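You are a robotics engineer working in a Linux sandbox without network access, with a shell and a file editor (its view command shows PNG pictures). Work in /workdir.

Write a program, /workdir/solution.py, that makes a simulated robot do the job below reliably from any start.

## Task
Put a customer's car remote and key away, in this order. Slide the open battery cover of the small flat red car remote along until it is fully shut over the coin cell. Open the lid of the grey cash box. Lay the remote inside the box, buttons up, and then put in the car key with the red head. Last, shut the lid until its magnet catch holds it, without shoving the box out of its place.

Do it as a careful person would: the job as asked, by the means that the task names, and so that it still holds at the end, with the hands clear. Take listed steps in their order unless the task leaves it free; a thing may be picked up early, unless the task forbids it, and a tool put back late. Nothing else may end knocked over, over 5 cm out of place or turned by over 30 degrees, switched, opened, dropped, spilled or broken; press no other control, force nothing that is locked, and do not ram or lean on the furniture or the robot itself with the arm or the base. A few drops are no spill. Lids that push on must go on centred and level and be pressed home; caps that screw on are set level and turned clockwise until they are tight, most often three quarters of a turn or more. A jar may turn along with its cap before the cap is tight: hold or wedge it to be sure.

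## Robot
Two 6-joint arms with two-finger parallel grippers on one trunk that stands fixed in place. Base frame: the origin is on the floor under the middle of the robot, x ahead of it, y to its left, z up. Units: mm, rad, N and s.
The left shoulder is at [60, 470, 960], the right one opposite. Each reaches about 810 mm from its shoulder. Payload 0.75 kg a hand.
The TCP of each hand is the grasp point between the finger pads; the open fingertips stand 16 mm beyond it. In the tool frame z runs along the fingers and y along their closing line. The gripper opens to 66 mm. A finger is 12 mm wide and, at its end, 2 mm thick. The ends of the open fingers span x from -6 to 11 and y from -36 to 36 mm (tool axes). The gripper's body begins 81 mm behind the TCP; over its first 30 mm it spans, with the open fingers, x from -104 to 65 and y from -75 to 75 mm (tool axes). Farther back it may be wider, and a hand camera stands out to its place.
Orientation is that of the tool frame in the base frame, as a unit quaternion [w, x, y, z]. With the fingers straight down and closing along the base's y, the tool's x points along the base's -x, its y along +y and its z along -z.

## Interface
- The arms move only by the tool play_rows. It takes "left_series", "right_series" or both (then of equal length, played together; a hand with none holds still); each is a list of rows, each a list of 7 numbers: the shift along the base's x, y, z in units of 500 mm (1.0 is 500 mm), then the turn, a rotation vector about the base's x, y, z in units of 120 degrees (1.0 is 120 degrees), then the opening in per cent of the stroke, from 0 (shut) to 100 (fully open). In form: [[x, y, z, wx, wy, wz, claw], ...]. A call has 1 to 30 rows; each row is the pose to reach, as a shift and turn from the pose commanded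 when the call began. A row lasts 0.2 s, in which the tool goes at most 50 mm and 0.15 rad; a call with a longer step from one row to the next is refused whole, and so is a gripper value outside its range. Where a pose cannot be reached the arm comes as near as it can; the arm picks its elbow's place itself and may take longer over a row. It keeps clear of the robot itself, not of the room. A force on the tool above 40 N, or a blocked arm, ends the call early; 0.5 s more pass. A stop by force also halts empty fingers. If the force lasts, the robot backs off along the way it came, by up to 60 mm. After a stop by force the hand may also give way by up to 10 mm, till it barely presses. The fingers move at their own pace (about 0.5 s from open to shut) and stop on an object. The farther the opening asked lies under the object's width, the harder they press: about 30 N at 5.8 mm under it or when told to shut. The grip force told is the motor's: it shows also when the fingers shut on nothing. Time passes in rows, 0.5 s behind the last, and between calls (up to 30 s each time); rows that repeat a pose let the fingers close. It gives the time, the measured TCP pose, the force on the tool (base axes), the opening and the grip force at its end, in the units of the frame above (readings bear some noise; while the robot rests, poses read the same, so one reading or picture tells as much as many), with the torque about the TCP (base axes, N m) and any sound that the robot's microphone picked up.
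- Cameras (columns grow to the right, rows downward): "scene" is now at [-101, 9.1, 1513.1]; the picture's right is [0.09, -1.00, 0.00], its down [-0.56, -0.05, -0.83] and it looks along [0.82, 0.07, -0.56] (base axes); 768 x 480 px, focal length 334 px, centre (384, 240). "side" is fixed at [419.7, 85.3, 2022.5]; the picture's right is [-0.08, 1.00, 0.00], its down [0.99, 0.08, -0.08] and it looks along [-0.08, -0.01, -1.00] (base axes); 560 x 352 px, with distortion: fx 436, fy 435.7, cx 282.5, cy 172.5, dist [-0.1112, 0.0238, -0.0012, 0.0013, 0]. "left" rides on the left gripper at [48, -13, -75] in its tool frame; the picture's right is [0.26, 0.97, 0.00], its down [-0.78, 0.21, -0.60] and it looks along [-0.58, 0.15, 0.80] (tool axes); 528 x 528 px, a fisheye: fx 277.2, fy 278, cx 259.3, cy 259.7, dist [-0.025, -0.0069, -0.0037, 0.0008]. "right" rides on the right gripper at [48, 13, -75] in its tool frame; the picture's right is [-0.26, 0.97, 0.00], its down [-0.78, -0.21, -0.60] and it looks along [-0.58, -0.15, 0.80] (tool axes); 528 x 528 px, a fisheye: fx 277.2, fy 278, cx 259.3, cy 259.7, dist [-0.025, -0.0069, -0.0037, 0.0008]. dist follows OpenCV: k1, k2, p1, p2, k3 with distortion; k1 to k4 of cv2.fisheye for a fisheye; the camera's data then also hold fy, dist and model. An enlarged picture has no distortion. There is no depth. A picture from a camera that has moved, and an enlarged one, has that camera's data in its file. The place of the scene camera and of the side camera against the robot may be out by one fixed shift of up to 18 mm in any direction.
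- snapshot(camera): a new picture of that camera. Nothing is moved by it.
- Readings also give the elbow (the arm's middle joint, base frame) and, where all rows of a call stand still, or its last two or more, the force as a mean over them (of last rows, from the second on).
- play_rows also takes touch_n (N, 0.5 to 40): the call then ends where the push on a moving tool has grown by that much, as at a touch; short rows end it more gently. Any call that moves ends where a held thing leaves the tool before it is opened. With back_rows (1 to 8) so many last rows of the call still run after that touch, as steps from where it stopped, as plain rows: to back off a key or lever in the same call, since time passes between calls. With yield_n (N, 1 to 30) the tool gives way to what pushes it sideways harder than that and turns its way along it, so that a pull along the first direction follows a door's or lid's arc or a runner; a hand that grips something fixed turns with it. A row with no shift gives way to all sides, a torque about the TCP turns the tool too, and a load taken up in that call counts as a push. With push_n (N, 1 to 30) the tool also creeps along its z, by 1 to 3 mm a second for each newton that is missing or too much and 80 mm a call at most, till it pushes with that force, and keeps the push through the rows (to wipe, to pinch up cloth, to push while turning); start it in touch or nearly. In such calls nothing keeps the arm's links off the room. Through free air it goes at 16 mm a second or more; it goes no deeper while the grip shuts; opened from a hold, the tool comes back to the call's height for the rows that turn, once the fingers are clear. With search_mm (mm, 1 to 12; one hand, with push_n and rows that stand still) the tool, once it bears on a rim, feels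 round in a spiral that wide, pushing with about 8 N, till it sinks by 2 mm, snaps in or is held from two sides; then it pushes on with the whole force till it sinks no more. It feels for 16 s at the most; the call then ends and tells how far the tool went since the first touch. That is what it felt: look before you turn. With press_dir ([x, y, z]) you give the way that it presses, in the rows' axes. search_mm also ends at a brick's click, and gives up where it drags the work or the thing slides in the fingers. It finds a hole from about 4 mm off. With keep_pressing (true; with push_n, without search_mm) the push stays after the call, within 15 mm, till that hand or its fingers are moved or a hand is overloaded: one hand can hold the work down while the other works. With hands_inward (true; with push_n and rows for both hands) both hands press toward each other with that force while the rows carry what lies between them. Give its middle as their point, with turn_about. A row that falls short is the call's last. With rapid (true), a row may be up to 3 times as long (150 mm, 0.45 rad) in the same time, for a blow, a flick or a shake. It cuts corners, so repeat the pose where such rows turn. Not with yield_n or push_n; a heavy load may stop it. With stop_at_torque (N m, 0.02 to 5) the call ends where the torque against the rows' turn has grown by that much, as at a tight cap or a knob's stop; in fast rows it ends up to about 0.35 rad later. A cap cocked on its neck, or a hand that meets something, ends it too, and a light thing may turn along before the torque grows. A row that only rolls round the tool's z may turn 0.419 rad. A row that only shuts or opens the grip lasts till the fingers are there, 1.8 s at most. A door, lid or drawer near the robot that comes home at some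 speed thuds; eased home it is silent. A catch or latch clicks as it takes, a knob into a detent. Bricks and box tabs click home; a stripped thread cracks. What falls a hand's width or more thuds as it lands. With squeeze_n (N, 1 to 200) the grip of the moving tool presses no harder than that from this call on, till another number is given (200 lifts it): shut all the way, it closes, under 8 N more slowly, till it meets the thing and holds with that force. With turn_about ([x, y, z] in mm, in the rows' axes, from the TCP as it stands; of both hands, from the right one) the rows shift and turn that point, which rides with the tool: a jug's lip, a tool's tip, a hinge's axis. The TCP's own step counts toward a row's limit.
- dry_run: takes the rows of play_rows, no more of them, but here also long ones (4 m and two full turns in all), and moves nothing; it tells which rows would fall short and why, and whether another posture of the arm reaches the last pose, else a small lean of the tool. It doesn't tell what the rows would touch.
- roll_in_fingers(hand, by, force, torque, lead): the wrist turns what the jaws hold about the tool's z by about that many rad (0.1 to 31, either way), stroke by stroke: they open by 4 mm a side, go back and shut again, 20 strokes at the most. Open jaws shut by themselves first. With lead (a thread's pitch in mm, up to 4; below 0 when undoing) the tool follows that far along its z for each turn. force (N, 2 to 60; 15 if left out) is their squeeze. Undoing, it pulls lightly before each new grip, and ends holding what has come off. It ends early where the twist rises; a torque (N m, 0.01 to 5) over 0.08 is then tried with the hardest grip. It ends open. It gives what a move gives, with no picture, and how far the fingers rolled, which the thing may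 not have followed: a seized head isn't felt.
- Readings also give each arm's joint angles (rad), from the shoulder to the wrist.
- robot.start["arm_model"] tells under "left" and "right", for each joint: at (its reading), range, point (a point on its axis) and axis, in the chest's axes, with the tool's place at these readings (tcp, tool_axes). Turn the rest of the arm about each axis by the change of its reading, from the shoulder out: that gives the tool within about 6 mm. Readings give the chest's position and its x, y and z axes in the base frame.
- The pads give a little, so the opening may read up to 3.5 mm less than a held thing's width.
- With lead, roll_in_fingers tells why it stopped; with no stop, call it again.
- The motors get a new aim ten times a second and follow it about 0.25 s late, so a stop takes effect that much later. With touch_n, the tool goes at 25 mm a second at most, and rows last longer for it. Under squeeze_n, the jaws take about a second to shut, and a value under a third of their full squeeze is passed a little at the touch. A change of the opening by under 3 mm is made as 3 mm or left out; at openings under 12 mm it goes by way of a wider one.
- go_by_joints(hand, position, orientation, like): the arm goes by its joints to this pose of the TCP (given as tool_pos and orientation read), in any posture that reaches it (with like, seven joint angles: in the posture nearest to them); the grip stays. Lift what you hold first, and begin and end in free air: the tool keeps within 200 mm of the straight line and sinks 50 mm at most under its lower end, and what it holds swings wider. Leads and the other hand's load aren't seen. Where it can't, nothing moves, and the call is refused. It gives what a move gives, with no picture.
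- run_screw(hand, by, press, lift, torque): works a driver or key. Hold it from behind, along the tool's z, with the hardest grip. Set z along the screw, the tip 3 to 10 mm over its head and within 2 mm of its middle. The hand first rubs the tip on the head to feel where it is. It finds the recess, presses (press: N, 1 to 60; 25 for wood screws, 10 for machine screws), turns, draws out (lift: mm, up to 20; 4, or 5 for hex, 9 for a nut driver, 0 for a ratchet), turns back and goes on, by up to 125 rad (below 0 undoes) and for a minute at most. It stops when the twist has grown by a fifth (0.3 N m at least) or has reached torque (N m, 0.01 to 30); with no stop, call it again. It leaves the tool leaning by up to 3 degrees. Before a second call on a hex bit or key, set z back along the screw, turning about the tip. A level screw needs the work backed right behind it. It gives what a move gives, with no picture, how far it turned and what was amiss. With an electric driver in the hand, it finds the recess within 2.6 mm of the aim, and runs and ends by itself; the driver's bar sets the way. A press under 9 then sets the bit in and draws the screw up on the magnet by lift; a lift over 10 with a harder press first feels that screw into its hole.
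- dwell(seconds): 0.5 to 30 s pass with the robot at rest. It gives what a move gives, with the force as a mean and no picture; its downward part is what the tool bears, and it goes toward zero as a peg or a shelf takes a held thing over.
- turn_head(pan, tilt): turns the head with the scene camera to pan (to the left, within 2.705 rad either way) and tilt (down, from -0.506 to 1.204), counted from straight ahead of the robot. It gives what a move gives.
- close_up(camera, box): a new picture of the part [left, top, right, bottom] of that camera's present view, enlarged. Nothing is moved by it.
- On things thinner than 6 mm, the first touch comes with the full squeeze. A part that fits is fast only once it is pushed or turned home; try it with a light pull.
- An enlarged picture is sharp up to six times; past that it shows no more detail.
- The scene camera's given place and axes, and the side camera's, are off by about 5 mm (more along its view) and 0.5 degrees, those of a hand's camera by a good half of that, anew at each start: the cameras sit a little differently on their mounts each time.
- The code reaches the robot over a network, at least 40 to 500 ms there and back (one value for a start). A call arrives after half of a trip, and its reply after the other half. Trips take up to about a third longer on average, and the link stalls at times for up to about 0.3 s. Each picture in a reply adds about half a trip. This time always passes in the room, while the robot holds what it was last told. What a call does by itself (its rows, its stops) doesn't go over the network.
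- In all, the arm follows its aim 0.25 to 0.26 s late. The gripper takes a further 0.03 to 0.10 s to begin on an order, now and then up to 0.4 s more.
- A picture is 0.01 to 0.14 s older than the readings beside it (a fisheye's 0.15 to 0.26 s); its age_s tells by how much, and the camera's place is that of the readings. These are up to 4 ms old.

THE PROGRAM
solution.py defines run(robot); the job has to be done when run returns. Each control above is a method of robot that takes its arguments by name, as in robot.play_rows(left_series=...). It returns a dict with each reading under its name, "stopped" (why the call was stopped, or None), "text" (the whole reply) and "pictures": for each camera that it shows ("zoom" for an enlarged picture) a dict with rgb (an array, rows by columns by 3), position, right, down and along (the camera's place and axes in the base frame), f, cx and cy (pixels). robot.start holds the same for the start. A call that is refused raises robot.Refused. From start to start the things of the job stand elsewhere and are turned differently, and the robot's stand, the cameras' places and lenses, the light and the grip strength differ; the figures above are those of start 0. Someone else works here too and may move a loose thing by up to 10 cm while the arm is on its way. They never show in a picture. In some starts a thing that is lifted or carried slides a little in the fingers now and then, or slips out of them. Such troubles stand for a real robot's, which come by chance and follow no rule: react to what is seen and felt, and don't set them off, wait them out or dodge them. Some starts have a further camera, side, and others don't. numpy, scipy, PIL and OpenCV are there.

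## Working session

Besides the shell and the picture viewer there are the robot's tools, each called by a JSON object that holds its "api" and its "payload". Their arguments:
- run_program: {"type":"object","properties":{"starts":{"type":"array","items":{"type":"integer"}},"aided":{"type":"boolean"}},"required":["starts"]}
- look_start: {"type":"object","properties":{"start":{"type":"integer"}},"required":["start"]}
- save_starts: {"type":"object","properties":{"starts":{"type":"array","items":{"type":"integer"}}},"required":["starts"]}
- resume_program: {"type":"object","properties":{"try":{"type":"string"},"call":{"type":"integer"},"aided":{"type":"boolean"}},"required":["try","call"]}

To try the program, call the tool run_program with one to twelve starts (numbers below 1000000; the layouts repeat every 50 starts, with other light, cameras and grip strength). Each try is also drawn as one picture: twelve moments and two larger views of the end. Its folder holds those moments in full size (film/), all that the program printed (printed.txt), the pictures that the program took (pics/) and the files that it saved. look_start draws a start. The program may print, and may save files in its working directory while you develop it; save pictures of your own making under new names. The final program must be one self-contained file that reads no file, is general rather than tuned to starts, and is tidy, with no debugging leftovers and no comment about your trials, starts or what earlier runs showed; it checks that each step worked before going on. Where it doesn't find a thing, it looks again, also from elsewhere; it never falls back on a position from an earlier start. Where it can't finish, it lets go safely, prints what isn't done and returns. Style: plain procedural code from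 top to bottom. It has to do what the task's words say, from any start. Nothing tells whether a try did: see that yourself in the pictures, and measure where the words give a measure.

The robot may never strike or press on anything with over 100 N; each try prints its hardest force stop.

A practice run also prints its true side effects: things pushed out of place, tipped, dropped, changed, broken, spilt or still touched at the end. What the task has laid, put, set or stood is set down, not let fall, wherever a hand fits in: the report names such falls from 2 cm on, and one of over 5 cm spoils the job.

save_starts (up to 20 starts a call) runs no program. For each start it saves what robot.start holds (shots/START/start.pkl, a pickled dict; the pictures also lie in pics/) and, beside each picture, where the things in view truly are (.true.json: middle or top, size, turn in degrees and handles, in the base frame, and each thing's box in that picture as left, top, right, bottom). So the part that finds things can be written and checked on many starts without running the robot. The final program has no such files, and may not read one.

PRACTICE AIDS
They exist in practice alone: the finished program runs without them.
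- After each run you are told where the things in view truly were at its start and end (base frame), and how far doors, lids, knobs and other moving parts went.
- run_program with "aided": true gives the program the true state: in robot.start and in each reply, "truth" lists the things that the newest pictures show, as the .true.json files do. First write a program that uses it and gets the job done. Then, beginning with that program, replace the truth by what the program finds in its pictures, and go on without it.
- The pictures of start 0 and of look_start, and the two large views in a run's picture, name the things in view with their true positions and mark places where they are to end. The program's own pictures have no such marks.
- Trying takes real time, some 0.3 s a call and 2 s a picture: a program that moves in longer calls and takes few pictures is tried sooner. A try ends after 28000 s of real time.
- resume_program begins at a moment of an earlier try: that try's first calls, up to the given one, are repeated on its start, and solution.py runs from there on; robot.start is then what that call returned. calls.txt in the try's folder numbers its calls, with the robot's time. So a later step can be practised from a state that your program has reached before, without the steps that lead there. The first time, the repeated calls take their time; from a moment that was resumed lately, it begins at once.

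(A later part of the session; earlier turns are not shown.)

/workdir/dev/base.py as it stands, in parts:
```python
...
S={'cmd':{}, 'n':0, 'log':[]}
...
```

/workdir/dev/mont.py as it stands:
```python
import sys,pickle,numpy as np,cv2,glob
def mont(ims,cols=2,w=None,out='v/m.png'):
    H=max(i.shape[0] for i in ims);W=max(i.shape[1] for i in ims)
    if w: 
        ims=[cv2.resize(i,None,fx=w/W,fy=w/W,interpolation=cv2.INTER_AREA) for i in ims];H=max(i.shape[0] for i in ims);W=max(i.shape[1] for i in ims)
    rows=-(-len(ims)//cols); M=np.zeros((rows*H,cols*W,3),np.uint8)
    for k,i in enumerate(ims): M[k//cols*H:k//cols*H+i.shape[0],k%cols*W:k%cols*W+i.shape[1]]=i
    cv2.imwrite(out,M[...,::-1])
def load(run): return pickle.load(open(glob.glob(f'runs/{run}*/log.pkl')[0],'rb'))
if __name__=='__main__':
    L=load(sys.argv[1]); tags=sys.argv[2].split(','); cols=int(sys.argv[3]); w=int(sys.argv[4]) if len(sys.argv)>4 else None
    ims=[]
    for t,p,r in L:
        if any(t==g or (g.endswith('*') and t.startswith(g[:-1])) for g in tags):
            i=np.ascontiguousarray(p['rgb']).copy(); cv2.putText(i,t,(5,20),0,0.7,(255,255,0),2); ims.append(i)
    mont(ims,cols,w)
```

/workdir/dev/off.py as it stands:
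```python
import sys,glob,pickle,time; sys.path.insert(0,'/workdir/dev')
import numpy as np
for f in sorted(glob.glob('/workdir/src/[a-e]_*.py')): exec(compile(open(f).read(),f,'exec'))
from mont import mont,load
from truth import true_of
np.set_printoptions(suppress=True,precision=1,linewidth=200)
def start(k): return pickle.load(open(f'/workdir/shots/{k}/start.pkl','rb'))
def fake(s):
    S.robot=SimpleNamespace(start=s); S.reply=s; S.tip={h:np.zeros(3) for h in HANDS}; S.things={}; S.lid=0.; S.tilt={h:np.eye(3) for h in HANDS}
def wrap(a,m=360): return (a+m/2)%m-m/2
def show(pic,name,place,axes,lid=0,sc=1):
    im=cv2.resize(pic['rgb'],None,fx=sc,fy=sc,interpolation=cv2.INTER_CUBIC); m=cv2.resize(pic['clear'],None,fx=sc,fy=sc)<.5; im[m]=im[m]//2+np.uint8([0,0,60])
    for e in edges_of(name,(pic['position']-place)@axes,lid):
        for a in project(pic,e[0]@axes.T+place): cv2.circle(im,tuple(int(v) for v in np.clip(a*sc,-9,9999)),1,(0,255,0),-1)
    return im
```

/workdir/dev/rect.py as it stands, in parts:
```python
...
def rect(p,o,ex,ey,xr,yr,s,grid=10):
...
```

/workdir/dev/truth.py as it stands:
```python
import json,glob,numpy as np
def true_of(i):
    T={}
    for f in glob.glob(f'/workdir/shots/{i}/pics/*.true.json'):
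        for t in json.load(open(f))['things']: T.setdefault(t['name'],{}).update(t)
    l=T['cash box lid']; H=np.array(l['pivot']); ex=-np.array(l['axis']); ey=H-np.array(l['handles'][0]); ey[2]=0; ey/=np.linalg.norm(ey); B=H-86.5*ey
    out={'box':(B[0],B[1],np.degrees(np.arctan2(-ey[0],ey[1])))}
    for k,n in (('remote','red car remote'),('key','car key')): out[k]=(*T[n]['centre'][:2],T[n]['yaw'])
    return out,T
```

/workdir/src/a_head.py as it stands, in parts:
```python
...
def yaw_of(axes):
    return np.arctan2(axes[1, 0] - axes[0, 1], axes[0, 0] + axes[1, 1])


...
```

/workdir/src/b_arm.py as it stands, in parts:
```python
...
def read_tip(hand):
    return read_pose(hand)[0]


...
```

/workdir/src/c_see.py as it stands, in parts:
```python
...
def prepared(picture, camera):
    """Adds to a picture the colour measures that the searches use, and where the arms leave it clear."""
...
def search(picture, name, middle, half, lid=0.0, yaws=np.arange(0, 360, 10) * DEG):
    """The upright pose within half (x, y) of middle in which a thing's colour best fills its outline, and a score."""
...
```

```bash
cd /workdir; cat dev/e6.py; echo ----; cat dev/base.py; echo ----; cat dev/rect.py; cat runs/024*/printed.txt | tail -30
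```

```text
def run(robot):
    init(robot); lag_init(); T=truth(); h='right'
    for g in SH: find_tips(robot.start['pictures'][g],robot.start,g)
    t=T['red car remote']; P=A(*t['centre'][:2],880,np.radians(t['yaw']),0,0,0); ey=Rz(P[3])[:,1]; ex=Rz(P[3])[:,0]
    R=frame((0,0,-1),-ey if ey[1]<0 else ey)
    mv(h,P[:3]+A(0,0,140),R); mv(h,P[:3]+A(0,0,60))
    P=see_remote(h,P,'a'); ey=Rz(P[3])[:,1]; ex=Rz(P[3])[:,0]
    mv(h,P[:3]+A(0,0,35),c=0,speed=8); P=see_remote(h,P,'b',(3,2,1,1))
    mv(h,P[:3]+A(0,0,20),speed=5); mv(h,P[:3]+A(0,0,15),press=A(0,0,-5),speed=3,tag='press'); P=see_remote(h,P,'c',(3,2,1,1))
    mv(h,P[:3]+A(0,0,15)+ey*22,press=A(0,0,-5),speed=3,tag='slide'); P=see_remote(h,P,'d',(8,4,2,1,1)); tr('red car remote','red car remote battery cover')
    mv(h,tip(h)+A(0,0,30),speed=10,tag='up')
    R=rv(P[4:7]).T@rv(-ex*np.radians(7))@R
    mv(h,P[:3]+ey*22+A(0,0,40),R,c=75); P=see_remote(h,P,'p0')
    mv(h,P[:3]+ey*22+A(0,0,20),speed=8); P=see_remote(h,P,'p1',(3,2,1,1))
    mv(h,P[:3]+ey*22+A(0,0,10),speed=3,press=A(0,0,-3)); P=see_remote(h,P,'p2',(3,2,1,1))
    for c in (60,52,46,40):
        go(h,c=c,hold=2); print(S['r'][h+'_width'],S['r'][h+'_grip_force'],[l for l in S['r']['text'].split('\n') if 'sound' in l or 'click' in l]); P=see_remote(h,P,'p%d'%c,(6,3,2,1,1)); tr('red car remote battery cover')
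    go(h,c=75,hold=2)
    mv(h,tip(h)+A(0,0,50),speed=10,c=100,tag='up')
    P=see_remote(h,P,'e'); zoom(h,P[:3],50,'ez'); print(S['lag'][h]['x'].T*1000)
    mv(h,tip(h)+A(0,0,150))
    l=T['cash box lid']; B=A(*l['centre']); 
    for k,(d,z) in enumerate([((-40,-120,150),(0.3,0.4,-1)),((-130,-30,120),(0.6,0.4,-1)),((-20,-30,60),(0.3,0.6,-1)),((-140,-60,20),(0.6,0.6,-0.7))]):
        mv(h,B+d,frame(z,(0,1,0))); snap(h,'box%d'%k)
    mv(h,tip(h)+A(0,0,150))
    dump()
----
import numpy as np, pickle, cv2
from scipy.spatial.transform import Rotation as Rot
A=lambda *v: np.array(v,float)
unit=lambda v: np.asarray(v,float)/np.linalg.norm(v)
S={'cmd':{}, 'n':0, 'log':[]}
def quat_R(q): return Rot.from_quat([q[1],q[2],q[3],q[0]]).as_matrix()
def R_quat(R):
    q=Rot.from_matrix(R).as_quat(); return [float(q[3]),*map(float,q[:3])]
def rv(v): return Rot.from_rotvec(v).as_matrix()
def logR(R): return Rot.from_matrix(R).as_rotvec()
def pose(r,h): return np.array(r[h+'_tool_pos'],float), quat_R(r[h+'_orientation'])
def frame(z,y):
    z=unit(z); y=unit(np.asarray(y,float)-z*(z@np.asarray(y,float))); return np.column_stack([np.cross(y,z),y,z])
def init(robot):
    S['robot']=robot; S['r']=robot.start
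    for h in ('left','right'):
        p,R=pose(robot.start,h); S['cmd'][h]=[p,R,100.0*robot.start[h+'_width']/66]
def brief(h,tag=''):
    r=S['r']; p,R=pose(r,h); c=S['cmd'][h]
    print(tag,h,'t',r['clock'],'p',p,'err',np.round(p-c[0],1),np.round(np.degrees(logR(R@c[1].T)),1),'F',r[h+'_contact_force'],'w',r[h+'_width'],r['stopped'])
def path(h,way,speed=40,turn=0.12,hold=0,**kw):
    p0,R0,c0=S['cmd'][h]; rows=[]
    p,R,c=p0,R0,c0
    for q,Q,d in way:
        Q=R if Q is None else Q; d=c if d is None else d; q=p if q is None else np.asarray(q,float)
        w=logR(Q@R.T); n=max(1,int(np.ceil(max(np.linalg.norm(q-p)/speed,np.linalg.norm(w)/turn))))
        for i in range(1,n+1): rows.append((p+(q-p)*i/n, rv(w*i/n)@R, c+(d-c)*i/n))
        p,R,c=q,Q,d
    rows+= [rows[-1]]*hold
    while rows:
        part,rows=rows[:24],rows[24:]
        p0,R0,_=S['cmd'][h]
        ser=[[*map(float,(a-p0)/500),*map(float,logR(B@R0.T)/np.radians(120)),float(np.clip(d,0,100))] for a,B,d in part]
        r=S['r']=S['robot'].play_rows(**{h+'_series':ser},**kw)
        S['cmd'][h]=list(part[-1])
        if r['stopped']:
            print('STOP',r['stopped']); S['cmd'][h]=[*pose(r,h),part[-1][2]]; break
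    return S['r']
def go(h,p=None,R=None,c=None,**kw): return path(h,[(p,R,c)],**kw)
def truth():
    for t in S['r'].get('truth',[]): S.setdefault('T',{})[t['name']]=t
    return S['T']
def project(p,X):
    d=np.asarray(X,float)-p['position']; x,y,z=d@p['right'],d@p['down'],d@p['along']
    if p.get('model')=='fisheye':
        r=np.hypot(x,y)+1e-9; t=np.arctan2(r,z); k=p['dist']
        s=t*(1+k[0]*t**2+k[1]*t**4+k[2]*t**6+k[3]*t**8)/r; x,y=x*s,y*s
    else:
        x,y=x/z,y/z
        if p.get('model')=='radial':
            k=p['dist']; r2=x*x+y*y; s=1+k[0]*r2+k[1]*r2*r2; x,y=x*s+2*k[2]*x*y+k[3]*(r2+2*x*x),y*s+k[2]*(r2+2*y*y)+2*k[3]*x*y
    return np.stack([p['cx']+p['f']*x,p['cy']+p.get('fy',p['f'])*y],-1)
def keep(tag,p):
    S['log'].append((tag,p,{k:v for k,v in S['r'].items() if k!='pictures'})); return p
def snap(cam,tag=''):
    r=S['robot'].snapshot(camera=cam); S.setdefault('cam',{})[cam]=r['pictures'][cam]
    if 'truth' in r: S['r']['truth']=r['truth']
    return keep(tag or cam,r['pictures'][cam])
def zoom(cam,X,mm,tag=''):
    p=S['cam'][cam]; u=project(p,X); hh=max(20,mm*p['f']/np.linalg.norm(np.asarray(X)-p['position']))
    H,W=p['rgb'].shape[:2]
    r=S['robot'].close_up(camera=cam,box=[int(max(0,u[0]-hh)),int(max(0,u[1]-hh)),int(min(W,u[0]+hh)),int(min(H,u[1]+hh))])
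    return keep(tag or cam+'zoom',r['pictures']['zoom'])
def dump(): pickle.dump(S['log'],open('log.pkl','wb'))
np.set_printoptions(suppress=True,precision=2,linewidth=200)
----
import sys; sys.path.insert(0,'dev')
from base import *
from mont import *
def rect(p,o,ex,ey,xr,yr,s,grid=10):
    xs=np.arange(xr[0],xr[1],1/s); ys=np.arange(yr[1],yr[0],-1/s)
    X=o+xs[None,:,None]*ex+ys[:,None,None]*ey
    u=project(p,X).astype(np.float32)-0.5
    im=cv2.remap(p['rgb'],u[...,0],u[...,1],cv2.INTER_CUBIC)
    if grid:
        for x in range(int(np.ceil(xr[0]/grid))*grid,int(xr[1]),grid):
            for y in range(int(np.ceil(yr[0]/grid))*grid,int(yr[1]),grid):
                cv2.drawMarker(im,(int((x-xr[0])*s),int((yr[1]-y)*s)),(255,255,0) if x and y else (0,255,0),cv2.MARKER_CROSS,5)
    return im
if __name__=='__main__':
    L={t:(p,r) for t,p,r in load('007')}
    R=rv(A(0,0,np.radians(-84)))
    a=rect(L['s_rem'][0],A(446,-147,893),R[:,0],R[:,1],(-35,35),(-55,55),7)
    b=rect(L['s_box'][0],A(520,80,958),A(0,-1,0),A(1,0,0),(-150,150),(-130,110),3,20)
    cv2.imwrite('v/m.png',np.hstack([a,np.vstack([b,np.zeros((a.shape[0]-b.shape[0],b.shape[1],3),np.uint8)])])[...,::-1])
    print({k:v for k,v in L['lowz'][0].items() if k!='rgb'}); print({k:v for k,v in L['low'][0].items() if k!='rgb'})
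tips left [ 1.44  1.11 21.42] 0.9523809523809523
tips right [-0.43  1.55 15.05] 0.9642857142857143
a box [515.   82.  869.1] [-0.6 -0.6  3.7] 0.87 tip in box [-161.6  -48.5  134.8]
b box [513.1  84.1 864.8] [ 0.9 -1.2  2.8] 0.9 tip in box [-135.8  -47.6   66.8]
held [-119.6  -45.1   60.8] [-3.  5. 21.]
held [-120.2  -45.7   61.2] [-11. -15.  17.]
a box [517.6  78.5 879. ] [ 0.5 -0.7 -0.3] 0.97 tip in box [   6.3 -145.7  121.5]
b box [519.1  72.3 879.8] [ 0.9 -3.9 -0.4] 0.77 tip in box [  -9.6 -105.2   66.3]
                                                                                                                                                                                                                                                                                                            
in [  2.3 -80.2  40.7] [0. 0. 0.] [ 19. -12.   6.] -0.0 [-120.1  -45.3   61.2] []
z50 [  1.6 -81.4  40. ] [0. 0. 0.] [ 1.  0. -7.] -0.0 [-120.1  -45.3   61.2] []
z55 [  2.3 -80.4  42.8] [0. 0. 0.] [-3. -0. -8.] -0.0 [-120.   -45.2   61.2] []
z60 [  1.9 -81.8  47.4] [0. 0. 0.] [ -3.   1. -10.] -0.0 [-119.8  -44.9   61.2] []
z65 [  2.1 -81.2  50.4] [0. 0. 0.] [ -4.   0. -10.] -0.0 [-119.8  -44.9   61.2] []
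z70 [  1.7 -81.2  53.9] [0. 0. 0.] [ -5.   3. -11.] 0.0 [-119.8  -44.9   61.2] []
z75 [  2.2 -80.9  54.2] [0. 0. 0.] [-14.   4. -12.] 0.1 [-119.8  -44.8   61.2] []
z80 [  2.4 -80.9  55.5] [0. 0. 0.] [ -3.   2. -14.] 0.1 [-119.7  -44.8   61.2] []
z85 [  2.9 -80.7  55.5] [0. 0. 0.] [ -2.   1. -16.] 0.1 [-119.7  -44.8   61.2] []
z90 [  3.2 -80.4  56.3] [-0.  1.  0.] [-18.   5. -17.] 0.2 [-119.7  -44.7   61.2] []
z95 [  3.5 -80.3  56.2] [-0.  1.  0.] [ -5.   1. -19.] 0.4 [-119.5  -44.6   61.2] []
z100 [  3.6 -80.6  56.4] [-0.  1.  0.] [-17.   5. -19.] 0.2 [-119.6  -44.5   61.1] []
z105 [  2.  -79.2  75.3] [-0.  1.  0.] [ -9.   5. -12.] 9.1 [-119.3  -44.3   61.2] []
a15 [  0.4 -74.7  92.7] [-1.  2.  0.] [ 9. -7. -5.] 12.6 [-119.5  -43.8   61.1] []
a25 [ -2.1 -66.3 104.7] [-4.  7.  0.] [  6.  -7. -10.] 16.9 [-120.1  -42.5   61.1] []
a35 [ -0.1 -52.4 117.2] [-9. 17.  3.] [ 24. -15. -15.] 19.5 [-123.6  -44.    45.8] []
down [  1.  -67.5 100.5] [-7. 16.  0.] [-19.   9.  -3.] -0.0 [-121.   -48.5   38.6] []
```

```bash
cd /workdir; cat > dev/t10.py <<'E'
exec(open('/workdir/dev/off.py').read())
from rect import rect
L={t:(p,r) for t,p,r in load('011')}
print(L.keys())
ims=[]
for t,c in (('a',(446.7,-154.7)),('p0',(449.6,-154.2)),('e',(457.9,-149.3)),('ez',(457.9,-149.3))):
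    p,r=L[t]; fake(r); S.tip={'left':vec(1.4,1.1,21.4),'right':vec(-.4,1.55,15.05)}
    p=prepared(p,'right'); pl,ax,sc=search(p,'remote',vec(*c,BENCH),(100,100))
    pl,ax,q=fit(p,'remote',pl,ax,(6,4,2,1,1),vec(10,10,8,.05,.05,.2),read_tip('right')); print(t,pl,yaw_of(ax)/DEG,sc,q)
    ims.append(rect(p,pl+15*ax[:,2],ax[:,0],ax[:,1],(-28,28),(-48,48),6,10))
mont(ims,4)
E
python3 dev/t10.py
```

```text
dict_keys(['a', 'b', 'c', 'd', 'p0', 'p1', 'p2', 'p60', 'p52', 'p46', 'p40', 'e', 'ez', 'box0', 'box1', 'box2', 'box3'])
a [ 445.38 -152.83  880.05] -84.79969930760743 0.69054526 0.9099099099099099
p0 [ 447.75 -152.71  880.52] -84.8971904231088 0.6788869 0.9206349206349206
e [ 455.47 -148.16  880.59] -84.98813764545693 0.6565103 0.9502262443438914
ez [ 456.06 -147.91  881.21] -85.24332419170469 0.660284 0.8648648648648649
```

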